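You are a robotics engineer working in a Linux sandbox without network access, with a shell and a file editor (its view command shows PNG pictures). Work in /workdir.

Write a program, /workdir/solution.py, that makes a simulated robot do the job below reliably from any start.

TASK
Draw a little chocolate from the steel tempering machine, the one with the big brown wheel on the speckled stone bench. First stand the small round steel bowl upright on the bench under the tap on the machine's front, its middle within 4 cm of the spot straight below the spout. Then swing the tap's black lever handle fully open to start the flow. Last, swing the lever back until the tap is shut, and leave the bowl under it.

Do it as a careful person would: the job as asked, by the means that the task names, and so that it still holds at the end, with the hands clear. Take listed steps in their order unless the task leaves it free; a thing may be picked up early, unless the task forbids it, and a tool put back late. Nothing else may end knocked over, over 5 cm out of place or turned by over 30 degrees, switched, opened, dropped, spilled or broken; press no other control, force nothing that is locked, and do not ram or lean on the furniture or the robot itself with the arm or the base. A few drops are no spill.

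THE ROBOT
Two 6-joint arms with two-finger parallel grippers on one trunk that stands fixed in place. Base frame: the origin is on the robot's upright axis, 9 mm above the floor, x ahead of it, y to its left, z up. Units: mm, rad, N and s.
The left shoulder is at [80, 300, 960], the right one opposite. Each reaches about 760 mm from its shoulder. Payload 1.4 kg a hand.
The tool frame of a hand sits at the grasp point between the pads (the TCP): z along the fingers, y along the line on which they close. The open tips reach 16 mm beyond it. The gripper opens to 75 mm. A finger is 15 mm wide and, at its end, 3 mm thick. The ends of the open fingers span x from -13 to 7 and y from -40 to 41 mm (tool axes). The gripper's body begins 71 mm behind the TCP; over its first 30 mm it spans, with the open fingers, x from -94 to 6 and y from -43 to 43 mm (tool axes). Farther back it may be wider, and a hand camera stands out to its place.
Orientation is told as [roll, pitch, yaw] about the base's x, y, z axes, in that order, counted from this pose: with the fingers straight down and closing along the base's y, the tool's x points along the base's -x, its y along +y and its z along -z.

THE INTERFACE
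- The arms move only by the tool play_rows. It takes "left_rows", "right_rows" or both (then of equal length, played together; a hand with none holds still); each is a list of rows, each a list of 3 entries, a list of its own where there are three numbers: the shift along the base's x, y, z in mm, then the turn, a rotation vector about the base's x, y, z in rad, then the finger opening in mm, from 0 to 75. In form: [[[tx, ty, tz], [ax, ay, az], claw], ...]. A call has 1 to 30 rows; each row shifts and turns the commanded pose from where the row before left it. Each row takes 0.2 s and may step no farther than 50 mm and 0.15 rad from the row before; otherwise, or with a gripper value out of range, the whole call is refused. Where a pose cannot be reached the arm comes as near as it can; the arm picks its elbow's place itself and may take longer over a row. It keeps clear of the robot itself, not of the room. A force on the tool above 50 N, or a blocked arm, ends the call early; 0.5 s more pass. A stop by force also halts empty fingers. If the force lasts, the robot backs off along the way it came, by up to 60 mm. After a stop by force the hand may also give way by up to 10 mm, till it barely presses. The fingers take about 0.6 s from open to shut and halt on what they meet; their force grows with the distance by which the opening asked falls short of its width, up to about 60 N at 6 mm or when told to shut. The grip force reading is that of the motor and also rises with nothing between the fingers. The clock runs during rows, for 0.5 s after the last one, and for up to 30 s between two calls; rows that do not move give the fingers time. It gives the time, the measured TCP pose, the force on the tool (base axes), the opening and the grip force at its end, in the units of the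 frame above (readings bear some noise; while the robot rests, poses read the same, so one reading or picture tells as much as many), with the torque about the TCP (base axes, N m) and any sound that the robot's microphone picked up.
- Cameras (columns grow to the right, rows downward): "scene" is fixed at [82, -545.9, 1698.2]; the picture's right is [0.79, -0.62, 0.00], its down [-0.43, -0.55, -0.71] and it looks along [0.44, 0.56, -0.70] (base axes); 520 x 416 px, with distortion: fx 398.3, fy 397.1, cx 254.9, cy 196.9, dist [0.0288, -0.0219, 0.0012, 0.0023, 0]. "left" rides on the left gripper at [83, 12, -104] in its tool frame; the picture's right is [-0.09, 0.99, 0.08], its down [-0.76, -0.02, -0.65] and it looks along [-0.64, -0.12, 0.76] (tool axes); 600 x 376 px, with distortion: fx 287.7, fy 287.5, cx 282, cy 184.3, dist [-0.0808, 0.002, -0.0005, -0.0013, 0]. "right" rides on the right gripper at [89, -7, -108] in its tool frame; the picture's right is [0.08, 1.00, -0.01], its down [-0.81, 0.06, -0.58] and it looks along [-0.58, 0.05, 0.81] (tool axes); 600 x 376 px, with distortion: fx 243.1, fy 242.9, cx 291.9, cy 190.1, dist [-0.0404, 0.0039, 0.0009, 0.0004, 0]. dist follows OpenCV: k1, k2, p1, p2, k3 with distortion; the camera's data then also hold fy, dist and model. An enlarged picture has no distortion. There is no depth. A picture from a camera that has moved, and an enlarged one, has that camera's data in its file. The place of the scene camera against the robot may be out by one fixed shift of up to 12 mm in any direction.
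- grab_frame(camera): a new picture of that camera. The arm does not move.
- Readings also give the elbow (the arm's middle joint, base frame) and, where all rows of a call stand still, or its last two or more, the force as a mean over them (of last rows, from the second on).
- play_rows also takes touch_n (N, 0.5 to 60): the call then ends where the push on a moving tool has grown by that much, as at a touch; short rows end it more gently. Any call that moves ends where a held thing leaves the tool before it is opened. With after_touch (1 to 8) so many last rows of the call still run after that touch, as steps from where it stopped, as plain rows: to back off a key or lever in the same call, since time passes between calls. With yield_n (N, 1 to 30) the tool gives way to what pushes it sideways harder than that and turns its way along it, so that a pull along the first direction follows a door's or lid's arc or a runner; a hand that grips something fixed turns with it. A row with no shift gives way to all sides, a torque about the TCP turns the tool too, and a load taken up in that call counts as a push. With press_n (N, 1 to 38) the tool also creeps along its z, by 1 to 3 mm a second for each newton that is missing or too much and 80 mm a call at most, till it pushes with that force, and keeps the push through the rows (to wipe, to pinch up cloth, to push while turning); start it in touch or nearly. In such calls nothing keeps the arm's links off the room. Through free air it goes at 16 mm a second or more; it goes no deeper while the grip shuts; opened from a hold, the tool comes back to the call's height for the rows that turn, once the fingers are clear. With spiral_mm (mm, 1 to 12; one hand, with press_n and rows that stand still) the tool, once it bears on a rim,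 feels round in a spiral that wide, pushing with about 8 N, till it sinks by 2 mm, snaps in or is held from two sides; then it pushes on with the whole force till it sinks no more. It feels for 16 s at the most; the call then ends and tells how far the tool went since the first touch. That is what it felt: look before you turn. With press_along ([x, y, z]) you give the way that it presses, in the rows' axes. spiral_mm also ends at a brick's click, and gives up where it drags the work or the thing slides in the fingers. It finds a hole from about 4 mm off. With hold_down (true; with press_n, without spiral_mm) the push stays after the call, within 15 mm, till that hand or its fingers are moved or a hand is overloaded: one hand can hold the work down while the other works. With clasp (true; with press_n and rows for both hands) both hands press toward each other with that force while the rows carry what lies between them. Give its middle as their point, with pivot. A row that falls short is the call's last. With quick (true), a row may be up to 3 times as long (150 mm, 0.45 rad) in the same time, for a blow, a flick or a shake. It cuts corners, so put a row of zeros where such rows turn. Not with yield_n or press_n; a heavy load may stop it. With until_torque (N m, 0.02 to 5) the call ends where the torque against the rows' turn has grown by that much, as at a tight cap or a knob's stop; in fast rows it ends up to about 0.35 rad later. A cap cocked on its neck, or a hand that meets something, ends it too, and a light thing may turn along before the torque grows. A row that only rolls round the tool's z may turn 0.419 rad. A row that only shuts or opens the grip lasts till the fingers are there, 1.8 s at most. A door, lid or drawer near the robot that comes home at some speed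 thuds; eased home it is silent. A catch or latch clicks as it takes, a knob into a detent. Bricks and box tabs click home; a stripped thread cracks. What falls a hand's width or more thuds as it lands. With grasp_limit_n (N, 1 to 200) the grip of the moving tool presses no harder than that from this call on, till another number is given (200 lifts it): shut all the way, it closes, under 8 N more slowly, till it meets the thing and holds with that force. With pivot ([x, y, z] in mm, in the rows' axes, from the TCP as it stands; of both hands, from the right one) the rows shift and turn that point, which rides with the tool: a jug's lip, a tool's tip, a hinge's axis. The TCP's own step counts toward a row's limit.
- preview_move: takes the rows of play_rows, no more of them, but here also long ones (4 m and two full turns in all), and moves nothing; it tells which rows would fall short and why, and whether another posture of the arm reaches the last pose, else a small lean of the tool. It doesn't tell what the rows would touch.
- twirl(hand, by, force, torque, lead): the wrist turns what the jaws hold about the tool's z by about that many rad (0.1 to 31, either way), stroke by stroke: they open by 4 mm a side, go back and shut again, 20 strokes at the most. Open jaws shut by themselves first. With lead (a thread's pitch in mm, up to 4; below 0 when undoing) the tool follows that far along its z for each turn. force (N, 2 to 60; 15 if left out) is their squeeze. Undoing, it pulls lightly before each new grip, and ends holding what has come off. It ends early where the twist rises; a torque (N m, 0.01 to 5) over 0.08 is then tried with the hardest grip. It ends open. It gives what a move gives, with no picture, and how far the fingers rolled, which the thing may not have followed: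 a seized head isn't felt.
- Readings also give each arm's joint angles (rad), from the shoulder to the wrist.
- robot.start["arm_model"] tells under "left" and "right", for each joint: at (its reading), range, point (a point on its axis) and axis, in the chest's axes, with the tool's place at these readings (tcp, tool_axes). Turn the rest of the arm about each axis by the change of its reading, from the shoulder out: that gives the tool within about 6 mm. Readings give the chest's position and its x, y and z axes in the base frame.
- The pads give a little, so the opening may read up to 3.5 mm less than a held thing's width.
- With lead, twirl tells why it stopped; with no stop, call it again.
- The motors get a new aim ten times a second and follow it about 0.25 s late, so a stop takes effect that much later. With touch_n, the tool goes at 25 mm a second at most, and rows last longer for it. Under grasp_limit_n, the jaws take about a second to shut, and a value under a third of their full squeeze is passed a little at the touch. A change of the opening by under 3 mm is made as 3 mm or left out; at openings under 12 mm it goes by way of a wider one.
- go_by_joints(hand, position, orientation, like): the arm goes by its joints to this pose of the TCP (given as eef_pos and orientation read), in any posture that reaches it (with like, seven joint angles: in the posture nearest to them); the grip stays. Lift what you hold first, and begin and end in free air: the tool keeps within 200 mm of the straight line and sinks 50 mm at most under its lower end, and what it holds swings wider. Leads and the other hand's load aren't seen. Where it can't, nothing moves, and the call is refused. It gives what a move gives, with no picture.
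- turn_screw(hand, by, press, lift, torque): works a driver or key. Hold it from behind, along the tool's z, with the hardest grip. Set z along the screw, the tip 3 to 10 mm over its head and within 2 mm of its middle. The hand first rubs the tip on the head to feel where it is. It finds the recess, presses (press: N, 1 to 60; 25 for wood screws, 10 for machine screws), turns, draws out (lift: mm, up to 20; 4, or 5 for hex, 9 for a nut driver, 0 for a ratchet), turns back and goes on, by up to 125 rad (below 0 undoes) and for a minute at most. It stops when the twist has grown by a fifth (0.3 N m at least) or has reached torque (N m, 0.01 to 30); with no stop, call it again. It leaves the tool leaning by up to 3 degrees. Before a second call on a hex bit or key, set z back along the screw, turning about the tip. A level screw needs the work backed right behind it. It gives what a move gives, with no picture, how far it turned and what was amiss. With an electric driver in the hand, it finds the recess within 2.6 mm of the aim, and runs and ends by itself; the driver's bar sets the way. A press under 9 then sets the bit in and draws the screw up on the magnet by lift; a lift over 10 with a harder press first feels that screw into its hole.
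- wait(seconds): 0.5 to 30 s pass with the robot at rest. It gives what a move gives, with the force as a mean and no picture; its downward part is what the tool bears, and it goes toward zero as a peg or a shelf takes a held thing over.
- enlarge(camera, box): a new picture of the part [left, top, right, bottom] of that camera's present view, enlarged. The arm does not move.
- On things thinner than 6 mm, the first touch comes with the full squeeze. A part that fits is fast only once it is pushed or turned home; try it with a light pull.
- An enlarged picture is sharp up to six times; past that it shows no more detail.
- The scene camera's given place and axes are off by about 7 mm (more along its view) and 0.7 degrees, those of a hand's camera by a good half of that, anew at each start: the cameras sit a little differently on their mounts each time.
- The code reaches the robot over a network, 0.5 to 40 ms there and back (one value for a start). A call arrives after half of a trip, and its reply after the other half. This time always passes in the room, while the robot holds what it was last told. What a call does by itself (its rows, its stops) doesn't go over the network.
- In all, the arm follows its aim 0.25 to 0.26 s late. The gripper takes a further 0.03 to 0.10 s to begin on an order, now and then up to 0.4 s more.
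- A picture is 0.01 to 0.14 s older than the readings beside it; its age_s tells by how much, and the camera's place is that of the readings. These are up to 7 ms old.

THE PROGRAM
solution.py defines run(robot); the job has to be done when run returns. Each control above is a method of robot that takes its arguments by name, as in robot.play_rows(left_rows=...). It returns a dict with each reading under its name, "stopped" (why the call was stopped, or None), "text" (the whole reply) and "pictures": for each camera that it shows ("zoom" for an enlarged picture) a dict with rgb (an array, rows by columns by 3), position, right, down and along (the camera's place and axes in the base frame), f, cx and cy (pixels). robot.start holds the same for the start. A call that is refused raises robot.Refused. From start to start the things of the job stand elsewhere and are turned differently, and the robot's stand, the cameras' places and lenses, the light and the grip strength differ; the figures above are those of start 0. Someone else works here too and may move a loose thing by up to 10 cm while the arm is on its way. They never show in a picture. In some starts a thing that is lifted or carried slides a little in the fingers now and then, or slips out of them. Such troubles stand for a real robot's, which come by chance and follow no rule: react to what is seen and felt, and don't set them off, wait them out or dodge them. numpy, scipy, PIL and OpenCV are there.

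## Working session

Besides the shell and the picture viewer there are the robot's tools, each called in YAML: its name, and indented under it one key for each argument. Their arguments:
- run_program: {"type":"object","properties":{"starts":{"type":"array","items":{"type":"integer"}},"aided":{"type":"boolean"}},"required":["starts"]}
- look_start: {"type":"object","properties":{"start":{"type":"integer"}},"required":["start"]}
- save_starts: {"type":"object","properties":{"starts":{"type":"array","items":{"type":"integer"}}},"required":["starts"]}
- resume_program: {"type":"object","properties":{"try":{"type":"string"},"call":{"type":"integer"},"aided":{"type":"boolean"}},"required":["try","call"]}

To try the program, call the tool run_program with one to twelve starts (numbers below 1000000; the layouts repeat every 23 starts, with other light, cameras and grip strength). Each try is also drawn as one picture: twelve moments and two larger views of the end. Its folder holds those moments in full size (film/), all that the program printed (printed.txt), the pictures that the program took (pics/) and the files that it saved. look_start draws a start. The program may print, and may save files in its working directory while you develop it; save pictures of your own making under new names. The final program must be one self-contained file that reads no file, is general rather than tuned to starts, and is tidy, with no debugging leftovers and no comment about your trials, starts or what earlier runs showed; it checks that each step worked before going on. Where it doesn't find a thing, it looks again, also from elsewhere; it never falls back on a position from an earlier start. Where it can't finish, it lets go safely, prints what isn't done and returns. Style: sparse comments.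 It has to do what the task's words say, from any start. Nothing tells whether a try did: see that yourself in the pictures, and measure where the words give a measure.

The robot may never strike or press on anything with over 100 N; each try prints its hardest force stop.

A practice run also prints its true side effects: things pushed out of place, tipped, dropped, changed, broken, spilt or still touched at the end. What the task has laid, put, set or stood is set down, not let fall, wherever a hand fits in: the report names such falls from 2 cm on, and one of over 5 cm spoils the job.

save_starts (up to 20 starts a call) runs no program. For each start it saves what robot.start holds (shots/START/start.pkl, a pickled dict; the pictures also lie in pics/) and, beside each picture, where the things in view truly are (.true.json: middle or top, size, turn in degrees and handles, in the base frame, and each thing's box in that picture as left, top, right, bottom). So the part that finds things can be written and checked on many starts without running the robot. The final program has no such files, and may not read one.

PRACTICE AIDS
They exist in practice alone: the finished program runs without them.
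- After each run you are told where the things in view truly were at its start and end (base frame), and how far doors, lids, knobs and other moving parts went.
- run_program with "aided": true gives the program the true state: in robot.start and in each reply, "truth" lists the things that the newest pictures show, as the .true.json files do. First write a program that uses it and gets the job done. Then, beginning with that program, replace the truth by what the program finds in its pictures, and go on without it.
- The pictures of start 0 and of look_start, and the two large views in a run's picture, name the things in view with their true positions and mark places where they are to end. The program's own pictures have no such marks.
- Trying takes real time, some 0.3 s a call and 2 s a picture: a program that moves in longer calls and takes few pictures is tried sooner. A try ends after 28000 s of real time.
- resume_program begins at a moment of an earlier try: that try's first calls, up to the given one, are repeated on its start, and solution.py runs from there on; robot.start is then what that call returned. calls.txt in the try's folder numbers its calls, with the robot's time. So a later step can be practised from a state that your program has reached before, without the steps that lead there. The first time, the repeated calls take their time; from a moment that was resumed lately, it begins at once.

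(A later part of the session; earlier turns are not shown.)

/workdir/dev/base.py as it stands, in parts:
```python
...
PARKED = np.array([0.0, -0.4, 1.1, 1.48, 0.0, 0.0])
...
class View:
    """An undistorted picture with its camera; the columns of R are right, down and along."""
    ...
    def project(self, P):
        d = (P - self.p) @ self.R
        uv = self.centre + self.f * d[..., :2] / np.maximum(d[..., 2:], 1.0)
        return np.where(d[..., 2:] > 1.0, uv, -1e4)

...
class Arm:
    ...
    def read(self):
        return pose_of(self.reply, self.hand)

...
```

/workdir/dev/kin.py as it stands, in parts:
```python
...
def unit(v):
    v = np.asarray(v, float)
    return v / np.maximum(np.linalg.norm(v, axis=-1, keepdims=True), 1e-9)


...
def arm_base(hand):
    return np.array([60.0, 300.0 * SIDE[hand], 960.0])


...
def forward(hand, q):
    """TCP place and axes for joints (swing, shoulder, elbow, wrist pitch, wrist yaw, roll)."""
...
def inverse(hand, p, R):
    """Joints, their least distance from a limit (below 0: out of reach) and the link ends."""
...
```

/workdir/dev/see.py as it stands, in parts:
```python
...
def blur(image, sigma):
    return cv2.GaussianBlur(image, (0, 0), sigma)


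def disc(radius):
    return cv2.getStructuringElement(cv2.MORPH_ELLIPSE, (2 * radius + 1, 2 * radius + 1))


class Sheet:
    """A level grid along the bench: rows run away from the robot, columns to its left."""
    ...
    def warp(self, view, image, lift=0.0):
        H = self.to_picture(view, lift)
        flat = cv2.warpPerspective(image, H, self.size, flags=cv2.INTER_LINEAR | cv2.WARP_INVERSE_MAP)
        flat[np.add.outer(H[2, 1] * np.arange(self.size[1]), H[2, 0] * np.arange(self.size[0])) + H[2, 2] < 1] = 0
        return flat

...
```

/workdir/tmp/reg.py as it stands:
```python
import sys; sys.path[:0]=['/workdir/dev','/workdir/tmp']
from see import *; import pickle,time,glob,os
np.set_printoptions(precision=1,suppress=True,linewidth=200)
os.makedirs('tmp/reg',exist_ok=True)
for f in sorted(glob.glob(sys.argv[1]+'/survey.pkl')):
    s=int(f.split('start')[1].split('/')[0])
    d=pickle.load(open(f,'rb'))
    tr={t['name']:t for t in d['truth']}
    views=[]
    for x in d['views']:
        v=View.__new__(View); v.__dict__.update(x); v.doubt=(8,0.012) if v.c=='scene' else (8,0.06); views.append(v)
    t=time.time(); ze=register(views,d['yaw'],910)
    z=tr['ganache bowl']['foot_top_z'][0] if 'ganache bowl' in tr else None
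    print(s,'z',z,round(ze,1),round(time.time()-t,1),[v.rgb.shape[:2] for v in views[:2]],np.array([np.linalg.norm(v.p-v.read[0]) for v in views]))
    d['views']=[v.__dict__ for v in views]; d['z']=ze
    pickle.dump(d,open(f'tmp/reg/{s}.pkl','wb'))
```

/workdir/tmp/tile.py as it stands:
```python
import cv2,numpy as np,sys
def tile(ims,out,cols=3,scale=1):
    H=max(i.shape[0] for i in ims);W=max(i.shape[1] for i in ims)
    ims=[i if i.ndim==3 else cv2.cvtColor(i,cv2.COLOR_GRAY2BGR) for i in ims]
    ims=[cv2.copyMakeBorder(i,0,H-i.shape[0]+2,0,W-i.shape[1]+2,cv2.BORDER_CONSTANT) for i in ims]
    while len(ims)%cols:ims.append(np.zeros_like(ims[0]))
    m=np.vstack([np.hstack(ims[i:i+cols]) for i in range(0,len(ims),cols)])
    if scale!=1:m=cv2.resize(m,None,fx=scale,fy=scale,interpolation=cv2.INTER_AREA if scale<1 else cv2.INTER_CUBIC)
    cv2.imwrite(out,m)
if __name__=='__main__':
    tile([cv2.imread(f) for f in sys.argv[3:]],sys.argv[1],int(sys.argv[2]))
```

run_program:
  starts: [2,6,7,15,16,17,18,19,20,21,22]
  aided: true

```text
start 2: the program ran to its end; ended at 54 s after 80 calls; force stops 0; side effects: none; picture: runs/011_start2/film.png
truly, at the start (base frame, mm): 
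truly, at the end (base frame, mm): ganache bowl middle [630.0, 217.0, 834.0], turned 95.0 degrees; spot under the chocolate tap top [681.0, -28.0, 806.0], turned -96.0 degrees; chocolate tempering machine tap middle [690.0, -29.0, 1018.0], turned to 0.0 degrees (shut 0.0, open 50.0)
truly, parts that move: chocolate tempering machine tap turns from 0 (shut) to 50 (open) degrees: 0 at the start, 0 to 0 on the way, 0 at the end
yaw -6.000000000000001

start 6: the program ran to its end; ended at 44 s after 80 calls; force stops 0; side effects: none; picture: runs/011_start6/film.png
truly, at the start (base frame, mm): 
truly, at the end (base frame, mm): ganache bowl middle [654.0, -207.0, 1012.0], turned 23.0 degrees; spot under the chocolate tap top [600.0, -368.0, 979.0], turned -140.0 degrees; chocolate tempering machine tap middle [607.0, -377.0, 1232.0], turned to 0.0 degrees (shut 0.0, open 50.0); filled chocolate mould middle [252.0, -574.0, 990.0], turned 79.0 degrees
truly, parts that move: chocolate tempering machine tap turns from 0 (shut) to 50 (open) degrees: 0 at the start, 0 to 0 on the way, 0 at the end
yaw -50.0

start 7: the program ran to its end; ended at 51 s after 81 calls; force stops 0; side effects: none; picture: runs/011_start7/film.png
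truly, at the start (base frame, mm): 
truly, at the end (base frame, mm): ganache bowl middle [537.0, 263.0, 815.0], turned 94.0 degrees; spot under the chocolate tap top [639.0, -25.0, 789.0], turned -84.0 degrees; chocolate tempering machine tap middle [648.0, -24.0, 993.0], turned to 0.0 degrees (shut 0.0, open 50.0)
truly, parts that move: chocolate tempering machine tap turns from 0 (shut) to 50 (open) degrees: 0 at the start, 0 to 0 on the way, 0 at the end; ice cream churn stop button slides from 0 (shut) to 4 (open) mm: -0 at the start, -0 to -0 on the way, -0 at the end
yaw 6.000000000000001

start 15: the program ran to its end; ended at 54 s after 80 calls; force stops 0; side effects: none; picture: runs/011_start15/film.png
truly, at the start (base frame, mm): ganache bowl middle [658.0, 118.0, 934.0], turned 97.0 degrees; spot under the chocolate tap top [703.0, -88.0, 904.0], turned -89.0 degrees; chocolate tempering machine tap middle [713.0, -88.0, 1137.0], turned to 0.0 degrees (shut 0.0, open 50.0); drink bottle middle [611.0, -300.0, 997.0], turned -42.0 degrees; filled chocolate mould middle [685.0, -376.0, 914.0], turned 46.0 degrees; chocolate bench second drawer middle [706.0, -391.0, 780.0], slid to 0.0 (shut 0.0, open 330.0); chocolate bench first drawer middle [698.0, 73.0, 780.0], slid to 0.0 (shut 0.0, open 330.0); chocolate tempering machine heat dial middle [756.0, 147.0, 994.0], turned to 60.0 degrees (shut 0.0, open 120.0); chocolate tempering machine wheel switch middle [757.0, 67.0, 994.0], turned to 0.0 degrees (shut 0.0, open 90.0)
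truly, at the end (base frame, mm): ganache bowl middle [658.0, 118.0, 934.0], turned 97.0 degrees; spot under the chocolate tap top [703.0, -88.0, 904.0], turned -89.0 degrees; chocolate tempering machine tap middle [713.0, -88.0, 1137.0], turned to 0.0 degrees (shut 0.0, open 50.0)
truly, parts that move: chocolate tempering machine tap turns from 0 (shut) to 50 (open) degrees: 0 at the start, 0 to 0 on the way, 0 at the end; chocolate bench second drawer slides from 0 (shut) to 330 (open) mm: 0 at the start, 0 to 0 on the way, 0 at the end; chocolate bench first drawer slides from 0 (shut) to 330 (open) mm: 0 at the start, 0 to 0 on the way, 0 at the end; chocolate tempering machine heat dial turns from 0 (shut) to 120 (open) degrees: 60 at the start, 60 to 60 on the way, 60 at the end; chocolate tempering machine wheel switch turns from 0 (shut) to 90 (open) degrees: 0 at the start, 0 to 0 on the way, 0 at the end; ice cream churn door turns from 0 (shut) to 110 (open) degrees: 0 at the start, 0 to 0 on the way, 0 at the end
yaw 1.0

start 16: the program ran to its end; ended at 50 s after 80 calls; force stops 0; side effects: none; picture: runs/011_start16/film.png
truly, at the start (base frame, mm): ganache bowl middle [666.0, -165.0, 999.0], turned 63.0 degrees; spot under the chocolate tap top [542.0, -360.0, 967.0], turned -129.0 degrees; chocolate tempering machine tap middle [550.0, -366.0, 1219.0], turned to 0.0 degrees (shut 0.0, open 50.0); drink bottle middle [294.0, -458.0, 1067.0], turned 89.0 degrees; chocolate tempering machine wheel switch middle [698.0, -266.0, 1064.0], turned to 0.0 degrees (shut 0.0, open 90.0); filled chocolate mould middle [348.0, -606.0, 977.0], turned 28.0 degrees; chocolate bench first drawer middle [653.0, -220.0, 831.0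], slid to 0.0 (shut 0.0, open 365.0); chocolate tempering machine heat dial middle [754.0, -198.0, 1064.0], turned to 60.0 degrees (shut 0.0, open 120.0); chocolate bench second drawer middle [328.0, -617.0, 831.0], slid to 0.0 (shut 0.0, open 365.0)
truly, at the end (base frame, mm): ganache bowl middle [666.0, -165.0, 999.0], turned 63.0 degrees; spot under the chocolate tap top [542.0, -360.0, 967.0], turned -129.0 degrees; chocolate tempering machine tap middle [550.0, -366.0, 1219.0], turned to 0.0 degrees (shut 0.0, open 50.0); drink bottle middle [294.0, -458.0, 1067.0], turned 89.0 degrees; filled chocolate mould middle [348.0, -606.0, 977.0], turned 28.0 degrees
truly, parts that move: chocolate tempering machine tap turns from 0 (shut) to 50 (open) degrees: 0 at the start, 0 to 0 on the way, 0 at the end; chocolate tempering machine wheel switch turns from 0 (shut) to 90 (open) degrees: 0 at the start, 0 to 0 on the way, 0 at the end; chocolate bench first drawer slides from 0 (shut) to 365 (open) mm: 0 at the start, 0 to 0 on the way, 0 at the end; chocolate tempering machine heat dial turns from 0 (shut) to 120 (open) degrees: 60 at the start, 60 to 60 on the way, 60 at the end; chocolate bench second drawer slides from 0 (shut) to 365 (open) mm: 0 at the start, 0 to 0 on the way, 0 at the end
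yaw -39.0

start 17: the program ran to its end; ended at 57 s after 83 calls; force stops 0; side effects: none; picture: runs/011_start17/film.png
truly, at the start (base frame, mm): ganache bowl middle [188.0, 603.0, 938.0], turned 139.0 degrees; spot under the chocolate tap top [482.0, 439.0, 908.0], turned -41.0 degrees; chocolate tempering machine tap middle [488.0, 446.0, 1144.0], turned to 0.0 degrees (shut 0.0, open 50.0); chocolate tempering machine heat dial middle [336.0, 640.0, 999.0], turned to 60.0 degrees (shut 0.0, open 120.0); drink bottle middle [285.0, 472.0, 1002.0], turned 93.0 degrees; fruit puree tub middle [291.0, 802.0, 963.0], turned 41.0 degrees; chocolate tempering machine wheel switch middle [399.0, 586.0, 999.0], turned to 0.0 degrees (shut 0.0, open 90.0); chocolate bench first drawer middle [354.0, 546.0, 782.0], slid to 0.0 (shut 0.0, open 340.0); extract bottle middle [-215.0, 902.0, 1011.0], turned -14.0 degrees; extract bottle middle [-154.0, 1008.0, 1011.0], turned 81.0 degrees; extract bottle middle [-300.0, 863.0, 1011.0], turned 59.0 degrees
truly, at the end (base frame, mm): ganache bowl middle [188.0, 603.0, 938.0], turned 139.0 degrees; spot under the chocolate tap top [482.0, 439.0, 908.0], turned -41.0 degrees; chocolate tempering machine tap middle [488.0, 446.0, 1144.0], turned to 0.0 degrees (shut 0.0, open 50.0); drink bottle middle [285.0, 472.0, 1002.0], turned 93.0 degrees; chocolate tempering machine wheel switch middle [399.0, 586.0, 999.0], turned to 0.0 degrees (shut 0.0, open 90.0); chocolate tempering machine heat dial middle [336.0, 640.0, 999.0], turned to 60.0 degrees (shut 0.0, open 120.0)
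truly, parts that move: chocolate tempering machine tap turns from 0 (shut) to 50 (open) degrees: 0 at the start, 0 to 0 on the way, 0 at the end; chocolate tempering machine heat dial turns from 0 (shut) to 120 (open) degrees: 60 at the start, 60 to 60 on the way, 60 at the end; chocolate tempering machine wheel switch turns from 0 (shut) to 90 (open) degrees: 0 at the start, 0 to 0 on the way, 0 at the end; chocolate bench first drawer slides from 0 (shut) to 340 (open) mm: 0 at the start, 0 to 0 on the way, 0 at the end
yaw 52.0

start 18: the program ran to its end; ended at 52 s after 80 calls; force stops 0; side effects: none; picture: runs/011_start18/film.png
truly, at the start (base frame, mm): ganache bowl middle [443.0, 402.0, 905.0], turned 151.0 degrees; spot under the chocolate tap top [554.0, 403.0, 876.0], turned -47.0 degrees; chocolate tempering machine tap middle [562.0, 410.0, 1102.0], turned to 0.0 degrees (shut 0.0, open 50.0); milk carton middle [352.0, 609.0, 997.0], turned -1.0 degrees; lid middle [352.0, 609.0, 1116.0], turned -1.0 degrees; chocolate tempering machine heat dial middle [422.0, 635.0, 963.0], turned to 60.0 degrees (shut 0.0, open 120.0); chocolate tempering machine wheel switch middle [483.0, 571.0, 963.0], turned to -0.0 degrees (shut 0.0, open 90.0); chocolate bench first drawer middle [430.0, 532.0, 755.0], slid to 0.0 (shut 0.0, open 366.0)
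truly, at the end (base frame, mm): ganache bowl middle [443.0, 402.0, 905.0], turned 151.0 degrees; spot under the chocolate tap top [554.0, 403.0, 876.0], turned -47.0 degrees; chocolate tempering machine tap middle [562.0, 410.0, 1102.0], turned to 0.0 degrees (shut 0.0, open 50.0); lid middle [352.0, 609.0, 1116.0], turned -1.0 degrees; milk carton middle [352.0, 609.0, 997.0], turned -1.0 degrees
truly, parts that move: chocolate tempering machine tap turns from 0 (shut) to 50 (open) degrees: 0 at the start, 0 to 0 on the way, 0 at the end; chocolate tempering machine heat dial turns from 0 (shut) to 120 (open) degrees: 60 at the start, 60 to 60 on the way, 60 at the end; chocolate tempering machine wheel switch turns from 0 (shut) to 90 (open) degrees: -0 at the start, -0 to -0 on the way, -0 at the end; chocolate bench first drawer slides from 0 (shut) to 366 (open) mm: 0 at the start, 0 to 0 on the way, 0 at the end
yaw 43.0

start 19: the program ran to its end; ended at 50 s after 80 calls; force stops 0; side effects: none; picture: runs/011_start19/film.png
truly, at the start (base frame, mm): ganache bowl middle [581.0, 303.0, 911.0], turned 109.0 degrees; spot under the chocolate tap top [690.0, -14.0, 882.0], turned -85.0 degrees; chocolate tempering machine tap middle [699.0, -13.0, 1109.0], turned to 0.0 degrees (shut 0.0, open 50.0); filled chocolate mould middle [666.0, -183.0, 891.0], turned 77.0 degrees; chocolate bench first drawer middle [672.0, 148.0, 760.0], slid to 0.0 (shut 0.0, open 333.0); chocolate tempering machine heat dial middle [724.0, 226.0, 969.0], turned to 60.0 degrees (shut 0.0, open 120.0); chocolate bench second drawer middle [717.0, -318.0, 760.0], slid to 0.0 (shut 0.0, open 333.0); spice jar middle [738.0, 397.0, 930.0], turned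 26.0 degrees; chocolate tempering machine wheel switch middle [731.0, 146.0, 969.0], turned to -0.0 degrees (shut 0.0, open 90.0); vibrating table speed dial middle [750.0, -550.0, 928.0], turned to 0.0 degrees (shut 0.0, open 120.0)
truly, at the end (base frame, mm): ganache bowl middle [581.0, 303.0, 911.0], turned 109.0 degrees; spot under the chocolate tap top [690.0, -14.0, 882.0], turned -85.0 degrees; chocolate tempering machine tap middle [699.0, -13.0, 1109.0], turned to 0.0 degrees (shut 0.0, open 50.0)
truly, parts that move: chocolate tempering machine tap turns from 0 (shut) to 50 (open) degrees: 0 at the start, 0 to 0 on the way, 0 at the end; chocolate bench first drawer slides from 0 (shut) to 333 (open) mm: 0 at the start, 0 to 0 on the way, 0 at the end; chocolate tempering machine heat dial turns from 0 (shut) to 120 (open) degrees: 60 at the start, 60 to 60 on the way, 60 at the end; chocolate bench second drawer slides from 0 (shut) to 333 (open) mm: 0 at the start, 0 to 0 on the way, 0 at the end; chocolate tempering machine wheel switch turns from 0 (shut) to 90 (open) degrees: -0 at the start, -0 to -0 on the way, -0 at the end; vibrating table speed dial turns from 0 (shut) to 120 (open) degrees: 0 at the start, 0 to 0 on the way, 0 at the end; ice cream churn stop button slides from 0 (shut) to 4 (open) mm: -0 at the start, -0 to -0 on the way, -0 at the end; ice cream churn start button slides from 0 (shut) to 4 (open) mm: -0 at the start, -0 to -0 on the way, -0 at the end
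yaw 5.0

start 20: the program ran to its end; ended at 50 s after 80 calls; force stops 0; side effects: none; picture: runs/011_start20/film.png
truly, at the start (base frame, mm): ganache bowl middle [457.0, 431.0, 929.0], turned 131.0 degrees; chocolate tempering machine tap middle [558.0, 449.0, 1130.0], turned to 0.0 degrees (shut 0.0, open 50.0); ingredient box middle [270.0, 607.0, 989.0], turned 166.0 degrees; chocolate tempering machine heat dial middle [407.0, 632.0, 988.0], turned to 60.0 degrees (shut 0.0, open 120.0); chocolate tempering machine wheel switch middle [468.0, 582.0, 988.0], turned to 0.0 degrees (shut 0.0, open 90.0); chocolate bench first drawer middle [426.0, 542.0, 775.0], slid to 0.0 (shut 0.0, open 329.0)
truly, at the end (base frame, mm): ganache bowl middle [457.0, 431.0, 929.0], turned 131.0 degrees; chocolate tempering machine tap middle [558.0, 449.0, 1130.0], turned to 0.0 degrees (shut 0.0, open 50.0); ingredient box middle [270.0, 607.0, 989.0], turned 166.0 degrees
truly, parts that move: chocolate tempering machine tap turns from 0 (shut) to 50 (open) degrees: 0 at the start, 0 to 0 on the way, 0 at the end; chocolate tempering machine heat dial turns from 0 (shut) to 120 (open) degrees: 60 at the start, 60 to 60 on the way, 60 at the end; chocolate tempering machine wheel switch turns from 0 (shut) to 90 (open) degrees: 0 at the start, 0 to 0 on the way, 0 at the end; chocolate bench first drawer slides from 0 (shut) to 329 (open) mm: 0 at the start, 0 to 0 on the way, 0 at the end
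yaw 52.0

start 21: the program ran to its end; ended at 52 s after 80 calls; force stops 0; side effects: none; picture: runs/011_start21/film.png
truly, at the start (base frame, mm): ganache bowl middle [613.0, -56.0, 952.0], turned 96.0 degrees; spot under the chocolate tap top [685.0, -168.0, 921.0], turned -92.0 degrees; chocolate tempering machine tap middle [695.0, -169.0, 1161.0], turned to 0.0 degrees (shut 0.0, open 50.0); ingredient box middle [591.0, -399.0, 1009.0], turned 65.0 degrees; tea caddy middle [628.0, 207.0, 998.0], turned 177.0 degrees; chocolate bench second drawer middle [673.0, -499.0, 793.0], slid to 0.0 (shut 0.0, open 361.0); filled chocolate mould middle [615.0, -606.0, 931.0], turned 103.0 degrees; extract bottle middle [702.0, 95.0, 978.0], turned 57.0 degrees; chocolate bench first drawer middle [688.0, 8.0, 793.0], slid to 0.0 (shut 0.0, open 361.0); couverture block middle [814.0, -419.0, 935.0], turned 128.0 degrees; chocolate tempering machine heat dial middle [753.0, 86.0, 1013.0], turned to 60.0 degrees (shut 0.0, open 120.0)
truly, at the end (base frame, mm): ganache bowl middle [613.0, -56.0, 952.0], turned 96.0 degrees; spot under the chocolate tap top [685.0, -168.0, 921.0], turned -92.0 degrees; chocolate tempering machine tap middle [695.0, -169.0, 1161.0], turned to 0.0 degrees (shut 0.0, open 50.0); ingredient box middle [591.0, -399.0, 1009.0], turned 65.0 degrees
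truly, parts that move: chocolate tempering machine tap turns from 0 (shut) to 50 (open) degrees: 0 at the start, 0 to 0 on the way, 0 at the end; chocolate bench second drawer slides from 0 (shut) to 361 (open) mm: 0 at the start, 0 to 0 on the way, 0 at the end; chocolate bench first drawer slides from 0 (shut) to 361 (open) mm: 0 at the start, 0 to 0 on the way, 0 at the end; chocolate tempering machine heat dial turns from 0 (shut) to 120 (open) degrees: 60 at the start, 60 to 60 on the way, 60 at the end
yaw -2.0

start 22: the program ran to its end; ended at 51 s after 80 calls; force stops 0; side effects: none; picture: runs/011_start22/film.png
truly, at the start (base frame, mm): ganache bowl middle [566.0, -272.0, 1023.0], turned 53.0 degrees; spot under the chocolate tap top [557.0, -408.0, 990.0], turned -136.0 degrees; chocolate tempering machine tap middle [564.0, -416.0, 1248.0], turned to 0.0 degrees (shut 0.0, open 50.0); jam jar middle [434.0, -518.0, 1039.0], turned -143.0 degrees; chocolate bench first drawer middle [685.0, -282.0, 852.0], slid to 0.0 (shut 0.0, open 367.0); chocolate bench second drawer middle [313.0, -640.0, 852.0], slid to 0.0 (shut 0.0, open 367.0); jam jar middle [714.0, -179.0, 1039.0], turned -36.0 degrees
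truly, at the end (base frame, mm): ganache bowl middle [566.0, -272.0, 1023.0], turned 53.0 degrees; spot under the chocolate tap top [557.0, -408.0, 990.0], turned -136.0 degrees; chocolate tempering machine tap middle [564.0, -416.0, 1248.0], turned to 0.0 degrees (shut 0.0, open 50.0); jam jar middle [434.0, -518.0, 1039.0], turned -143.0 degrees
truly, parts that move: chocolate tempering machine tap turns from 0 (shut) to 50 (open) degrees: 0 at the start, 0 to 0 on the way, 0 at the end; chocolate bench first drawer slides from 0 (shut) to 367 (open) mm: 0 at the start, 0 to 0 on the way, 0 at the end; chocolate bench second drawer slides from 0 (shut) to 367 (open) mm: 0 at the start, 0 to 0 on the way, 0 at the end
yaw -45.0
```

```bash
cd /workdir && python tmp/reg.py 'runs/011_*'; cat > tmp/common.py <<'E'
import sys; sys.path[:0]=['/workdir/dev','/workdir/tmp']
import pickle,time,glob,os,json
import numpy as np
np.set_printoptions(precision=1,suppress=True,linewidth=200)
from tile import tile
def build():
    T={}
    for f in sorted(glob.glob('/workdir/tmp/reg/*.pkl')):
        s=int(os.path.basename(f)[:-4]); T.setdefault(s%23,[])
        for t in pickle.load(open(f,'rb'))['truth']:
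            if t not in T[s%23]: T[s%23].append(t)
    for f in glob.glob('/workdir/shots/*/pics/*.true.json'):
        s=int(f.split('/')[3]); j=json.load(open(f)); j=j if isinstance(j,list) else j.get('things',[])
        for t in j:
            t={k:v for k,v in t.items() if k!='box'}
            if not any(t['name']==o['name'] and np.abs(np.array(t.get('centre',t.get('top')))-o.get('centre',o.get('top'))).max()<15 for o in T[s%23]): T[s%23].append(t)
    for L,(b,sp,yw,tp) in {2:([630,217,834],[681,-28,806],-96,[690,-29,1018]),6:([654,-207,1012],[600,-368,979],-140,[607,-377,1232]),7:([537,263,815],[639,-25,789],-84,[648,-24,993])}.items():
        names=[t['name'] for t in T[L]]; print(L,names)
    pickle.dump(T,open('/workdir/tmp/truth.pkl','wb'))
if __name__=='__main__': build()
E
python tmp/common.py; ls shots/0/pics; head -c 600 shots/0/pics/*scene.true.json
```

```text
15 z 904.0 907.2 3.6 [(1325, 1659), (1183, 1865)] [ 8.1 11.5 11.3 12.9  5.6  7.8  8.2]
16 z 967.0 976.4 3.8 [(1324, 1652), (1105, 1713)] [ 4.4  9.4 13.5 13.2 17.6 12.1 10.7]
17 z 908.0 912.5 3.0 [(1320, 1643), (1180, 1889)] [ 2.   6.2  7.7 10.3  5.9 10.2 10.7]
18 z 876.0 876.2 3.3 [(1318, 1657), (1165, 1872)] [ 7.6 13.3 12.6  6.2 10.5 12.2  7.2]
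19 z 882.0 880.9 3.4 [(1319, 1641), (1185, 1882)] [ 8.2  1.9 10.8 10.1 15.2 13.7 12.7]
2 z 806.0 810.0 3.3 [(1324, 1659), (1156, 1849)] [18.3 11.2  4.8  9.   9.9 12.1 13.8]
20 z 899.0 876.0 3.2 [(1324, 1653), (1153, 1845)] [15.8  4.   4.6 14.8 14.1 27.2 15.4]
21 z 921.0 924.8 3.4 [(1321, 1650), (1170, 1867)] [14.3 11.   8.1  8.9 10.7  6.4  5. ]
22 z 990.0 993.1 3.8 [(1323, 1655), (1142, 1812)] [ 8.5 14.4 17.7 20.3 15.8 14.3 16. ]
6 z 979.0 985.1 3.6 [(1323, 1659), (1155, 1844)] [1.8 3.8 2.6 6.3 2.6 0.7 3. ]
7 z 789.0 790.8 3.2 [(1319, 1644), (1117, 1803)] [11.1  8.3 11.9 14.  14.1 13.8 15.1]
2 ['ganache bowl', 'spot under the chocolate tap', 'chocolate tempering machine tap']
6 ['ganache bowl', 'spot under the chocolate tap', 'chocolate tempering machine tap', 'filled chocolate mould']
7 ['ganache bowl', 'spot under the chocolate tap', 'chocolate tempering machine tap', 'ice cream churn stop button']
000_left.json
000_left.png
000_left.true.json
000_right.json
000_right.png
000_right.true.json
000_scene.json
000_scene.png
000_scene.true.json
{"time_s": 0.0, "things": [{"name": "ganache bowl", "centre": [603.0, 186.0, 955.0], "size": [124.0, 124.0, 63.0], "yaw": 77.0, "tilt": 0, "foot_top_z": [924.0, 986.0], "box": [218, 140, 263, 178]}, {"name": "spot under the chocolate tap", "top": [679.0, -103.0, 924.0], "size": [104.0, 104.0], "yaw": -93.0}, {"name": "chocolate tempering machine tap", "centre": [689.0, -104.0, 1166.0], "handles": [[689.0, -104.0, 1172.0]], "moves": "turns", "axis": [-0.05, -1.0, 0.0], "pivot": [689.0, -104.0, 1128.0], "now": 0.0, "shut_open": [0.0, 50.0], "box": [343, 126, 353, 153]}, {"name": "extract bottle"
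```

```bash
cd /workdir && cat >> tmp/common.py <<'E'
def load(s):
    from see import View
    d=pickle.load(open(f'/workdir/tmp/reg/{s}.pkl','rb')); views=[]
    for x in d['views']:
        v=View.__new__(View); v.__dict__.update(x); views.append(v)
    T=pickle.load(open('/workdir/tmp/truth.pkl','rb'))[s%23]
    d['T']=T; d['tr']={t['name']:t for t in T}
    d['bowl']=d['tr']['ganache bowl']; d['tap']=d['tr']['chocolate tempering machine tap']; d['spot']=d['tr'].get('spot under the chocolate tap')
    return d,views
ALL=sorted(int(os.path.basename(f)[:-4]) for f in glob.glob('/workdir/tmp/reg/*.pkl'))
E
cat > tmp/w1.py <<'E'
from common import *; from see import *
d,views=load(int(sys.argv[1]))
tile([v.rgb[...,::-1] for v in views],'/workdir/tmp/a.png',3,0.34)
E
cd tmp && python w1.py 8
```

```text
(no output)
```

View /workdir/tmp/a.png

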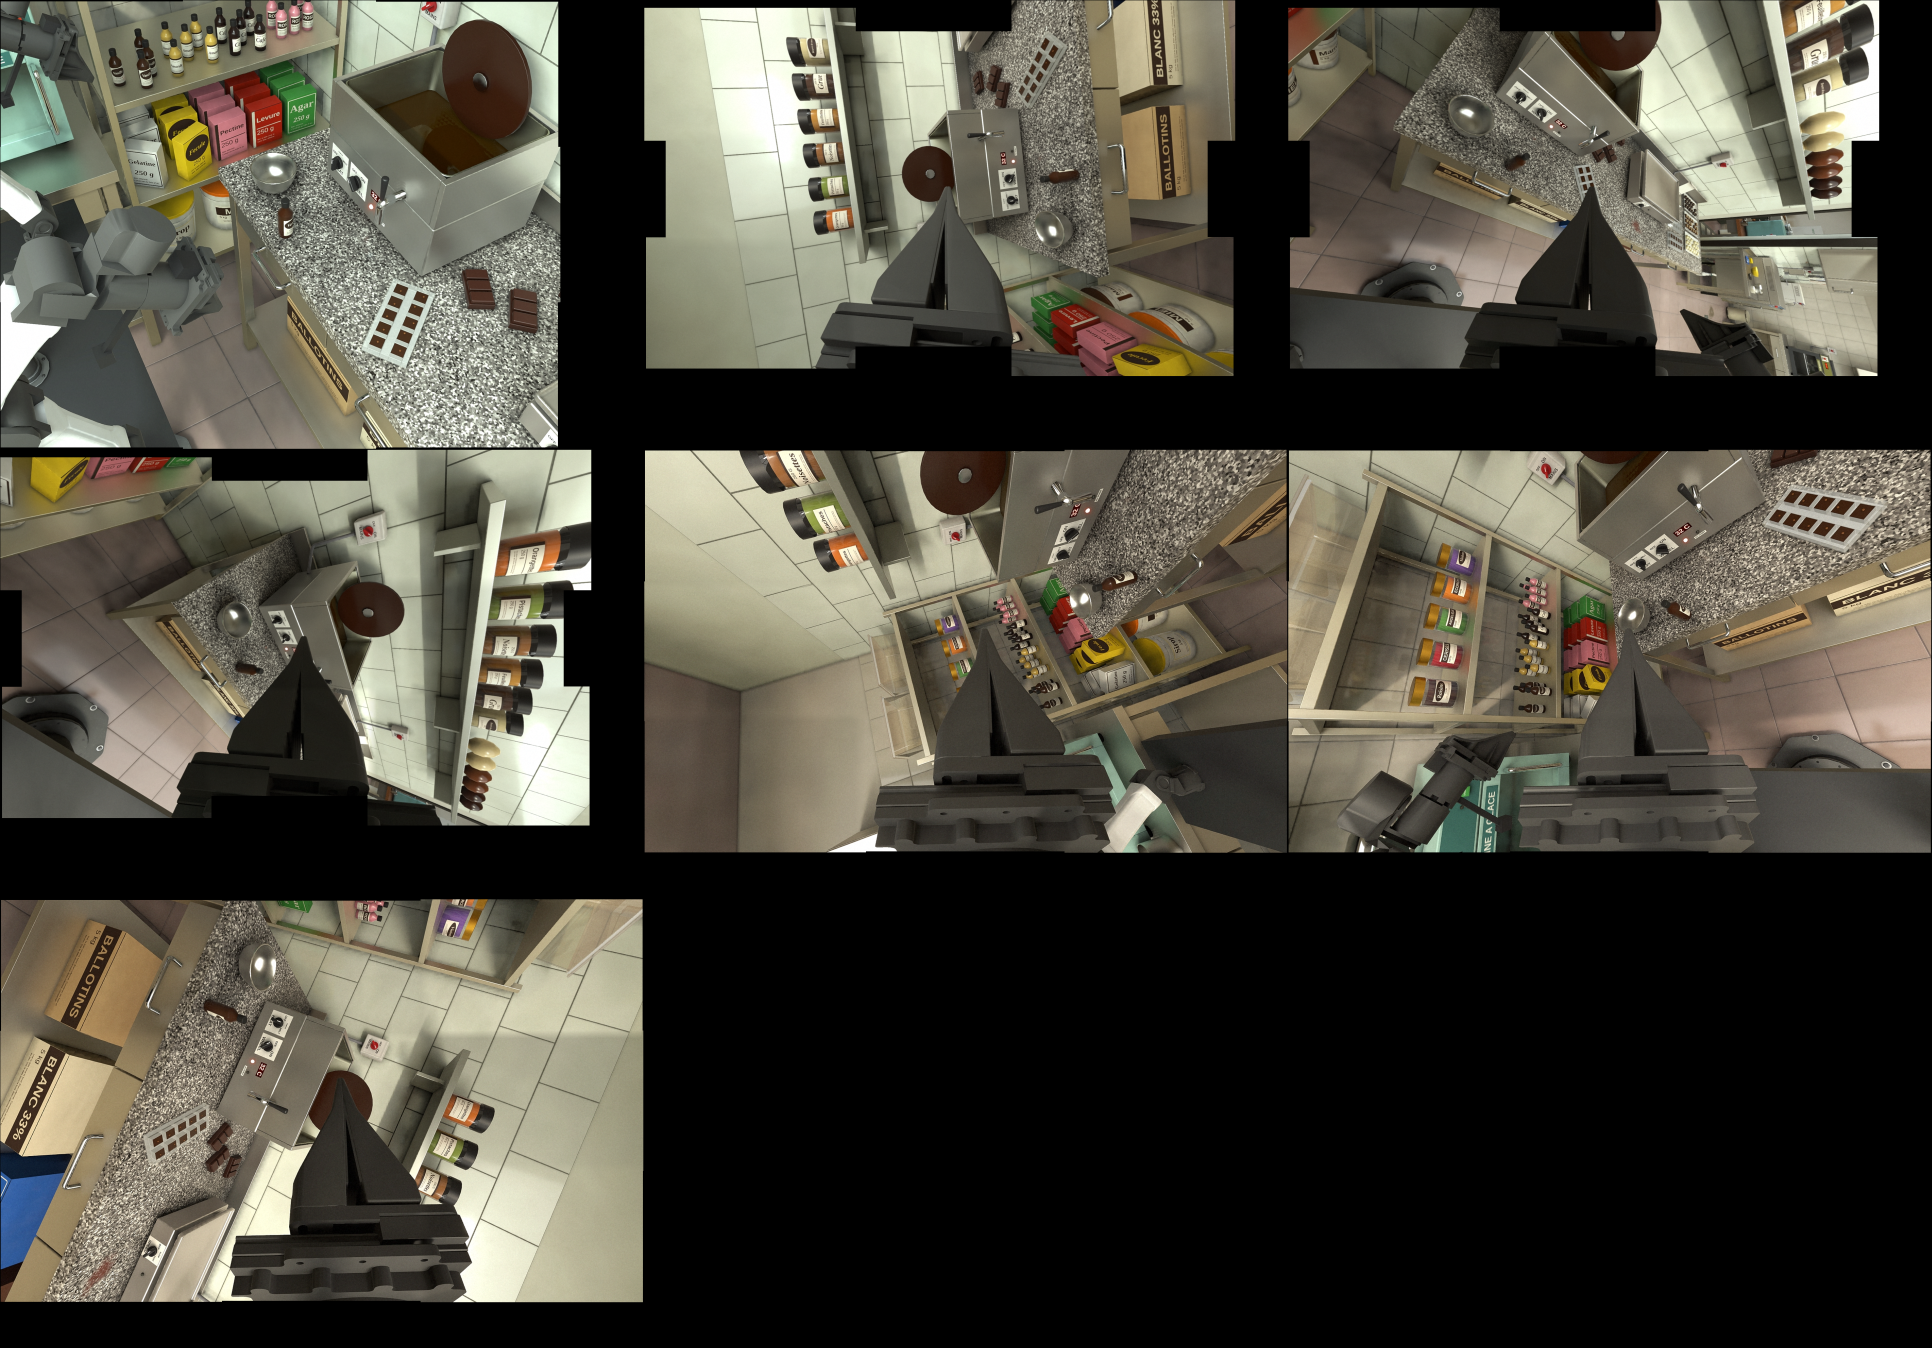

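```bash
cd /workdir && cat > dev/world.py <<'E'
from see import *


def balls(hand, p, R, opening, eye):
    """Spheres (centres, radii) that cover the arm; the first ten are the fingers."""
    o = opening / 2
    rigid = [(x, s * (o + y), z, r) for x, y, z, r in ((-3, 2, 10, 8), (-8, 4, -8, 12), (-14, 8, -32, 20), (-22, 10, -56, 28), (-60, 5, -62, 25)) for s in (1, -1)]
    rigid += [(x, y, -86, 34) for x in (-20, -68) for y in (20, -20)] + [(-44, 0, -125, 36), (-44, 0, -166, 38)]
    rigid += [(*eye, 22), (*(eye * 0.7 + [0, 0, -36]), 12), (*(eye * 0.35 + [0, 0, -78]), 12)]
    rigid = np.array(rigid, float)
    _, _, (shoulder, elbow, w4, w5) = inverse(hand, p, R)
    back = unit(np.cross(np.cross(UP, w5 - arm_base(hand)), w5 - w4))
    links = [(w5 - 65 * back, 42), (w4, 45), (elbow, 50)] + [(w4 + k * (elbow - w4), 34) for k in (0.25, 0.5, 0.75)] + [(elbow + k * (shoulder - elbow), 42) for k in (0.25, 0.5, 0.75)]
    centres = np.concatenate([p[..., None, :] + rigid[:, :3] @ np.swapaxes(R, -1, -2), np.stack([c for c, _ in links], -2)], -2)
    return centres, np.r_[rigid[:, 3], [r for _, r in links]]


def hide_gripper(view, p, R, opening):
    o = opening / 2
    parts = [[(x, y, z) for x in (-94, 8) for y in (-52, 52) for z in (-69, -112)]]
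    for s in (1, -1):
        parts.append([(x, s * (o + y), z) for x0, x1, y1, z in ((-8, 4, 4, 18), (-16, 7, 10, -10), (-50, 8, 31, -50), (-94, 8, 34, -72)) for x in (x0, x1) for y in (-2, y1)])
    for corners in parts:
        cv2.fillConvexPoly(view.clear, cv2.convexHull(view.project(p + np.array(corners) @ R.T).astype(np.int32)), 0)


def hide_balls(view, centres, radii):
    for c, r in zip(centres, radii):
        way = c - view.p
        if way @ view.R[:, 2] > 1.5 * r:
            a = unit(np.cross(way, view.R[:, 0]))
            t = np.linspace(0, 2 * np.pi, 16)[:, None]
            cv2.fillConvexPoly(view.clear, view.project(c + (r + 12) * (np.cos(t) * a + np.sin(t) * np.cross(unit(way), a))).astype(np.int32), 0)
E
cat > tmp/w2.py <<'E'
from common import *; from world import *
def masked(s):
    d,views=load(s)
    for v in views:
        keep=v.p,v.R; v.p,v.R=v.read
        for h in SIDE:
            if v.c==h: hide_gripper(v,*v.pose,0)
            else: hide_balls(v,*balls(h,*forward(h,PARKED),0,d['eyes'][h][0]))
        v.p,v.R=keep
    return d,views
if __name__=='__main__':
    d,views=masked(int(sys.argv[1]))
    ims=[]
    for v in views[:6]:
        im=v.rgb[...,::-1].copy(); im[v.clear==0,2]=np.minimum(255,im[v.clear==0,2].astype(int)+90); ims.append(im)
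    tile(ims,'/workdir/tmp/a.png',3,0.25)
E
cd tmp && python w2.py 20
```

```text
(no output)
```

View /workdir/tmp/a.png

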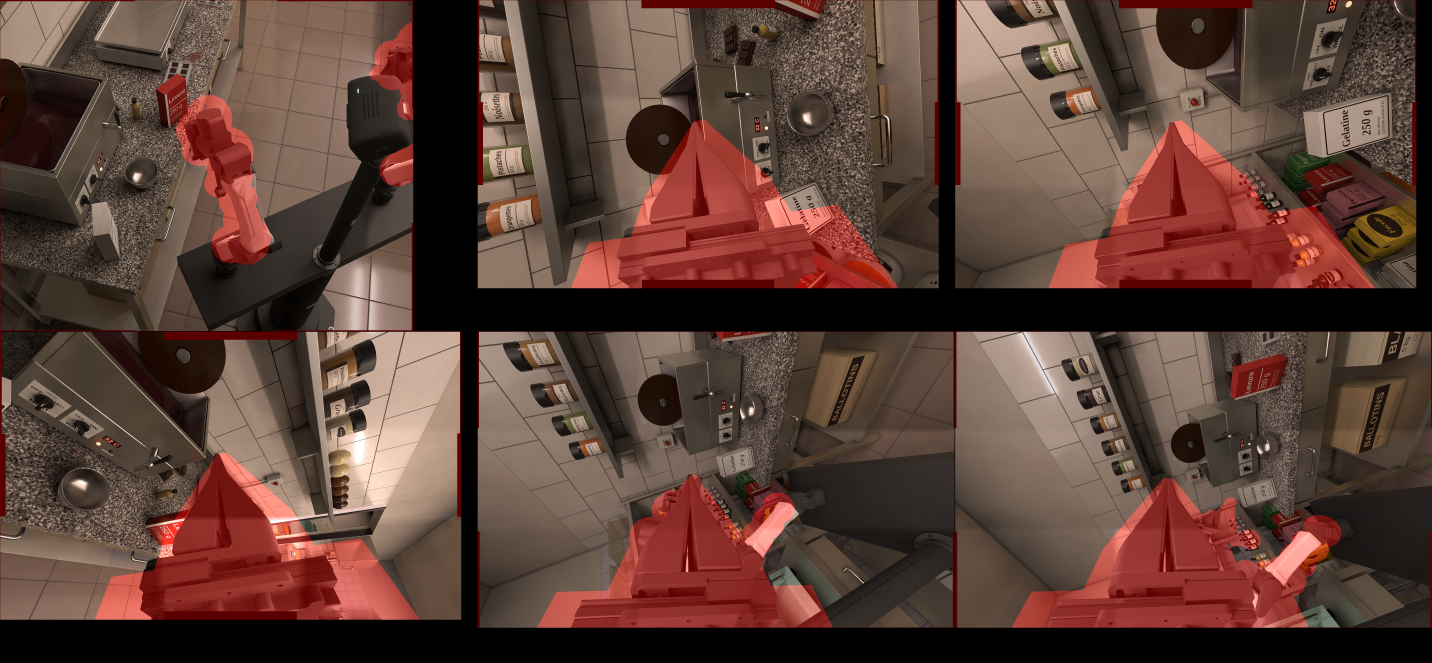

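```bash
cd /workdir && python - <<'E'
s=open('dev/world.py').read()
s=s.replace("for y in (-52, 52) for z in (-69, -112)","for y in (-45, 45) for z in (-69, -112)").replace("((-8, 4, 4, 18), (-16, 7, 10, -10), (-50, 8, 31, -50), (-94, 8, 34, -72))","((-8, 4, 4, 18), (-16, 7, 10, -10), (-50, 8, 25, -46), (-94, 8, 27, -72))")
s+='''

def pattern(sheet, view):
    grey = np.log(sheet.warp(view, view.rgb.mean(2, dtype=np.float32)) + 12)
    seen = cv2.erode(sheet.warp(view, view.clear), disc(3))
    band = (blur(grey, 1.5 / sheet.cell) - blur(grey, 3.5 / sheet.cell)) * seen
    band /= np.sqrt(blur(band**2, 3.0 / sheet.cell)) + 0.02
    return band, seen


def bare_bench(sheet, views):
    """For each view, where it sees the sheet and where that shows the same speckles as another view."""
    bands, seen = zip(*(pattern(sheet, v) for v in views))
    size = 5.0 / sheet.cell
    power = [np.sqrt(blur(b * b, size) + 0.01) for b in bands]
    best = np.zeros((len(views),) + bands[0].shape, np.float32)
    for i in range(len(views)):
        for j in range(i):
            if np.linalg.norm(views[i].p - views[j].p) > 40:
                alike = blur(bands[i] * bands[j], size) / (power[i] * power[j])
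                best[i], best[j] = np.maximum(best[i], alike), np.maximum(best[j], alike)
    return np.array(seen) > 0, best
'''
open('dev/world.py','w').write(s)
E
cat > tmp/w3.py <<'E'
from w2 import *
d,views=masked(int(sys.argv[1]))
sh=Sheet(d['yaw'],d['z'])
t=time.time(); seen,best=bare_bench(sh,views); print(time.time()-t)
ims=[]
for v,b in zip(views,best):
    ims.append(sh.warp(v,v.rgb)[::-1,::-1,::-1]); ims.append(cv2.applyColorMap(np.clip((b[::-1,::-1]-0.4)/0.6*255,0,255).astype(np.uint8),cv2.COLORMAP_JET))
tile(ims,'/workdir/tmp/a.png',4,0.47)
E
cd tmp && python w3.py 23
```

```text
0.4794645309448242
```

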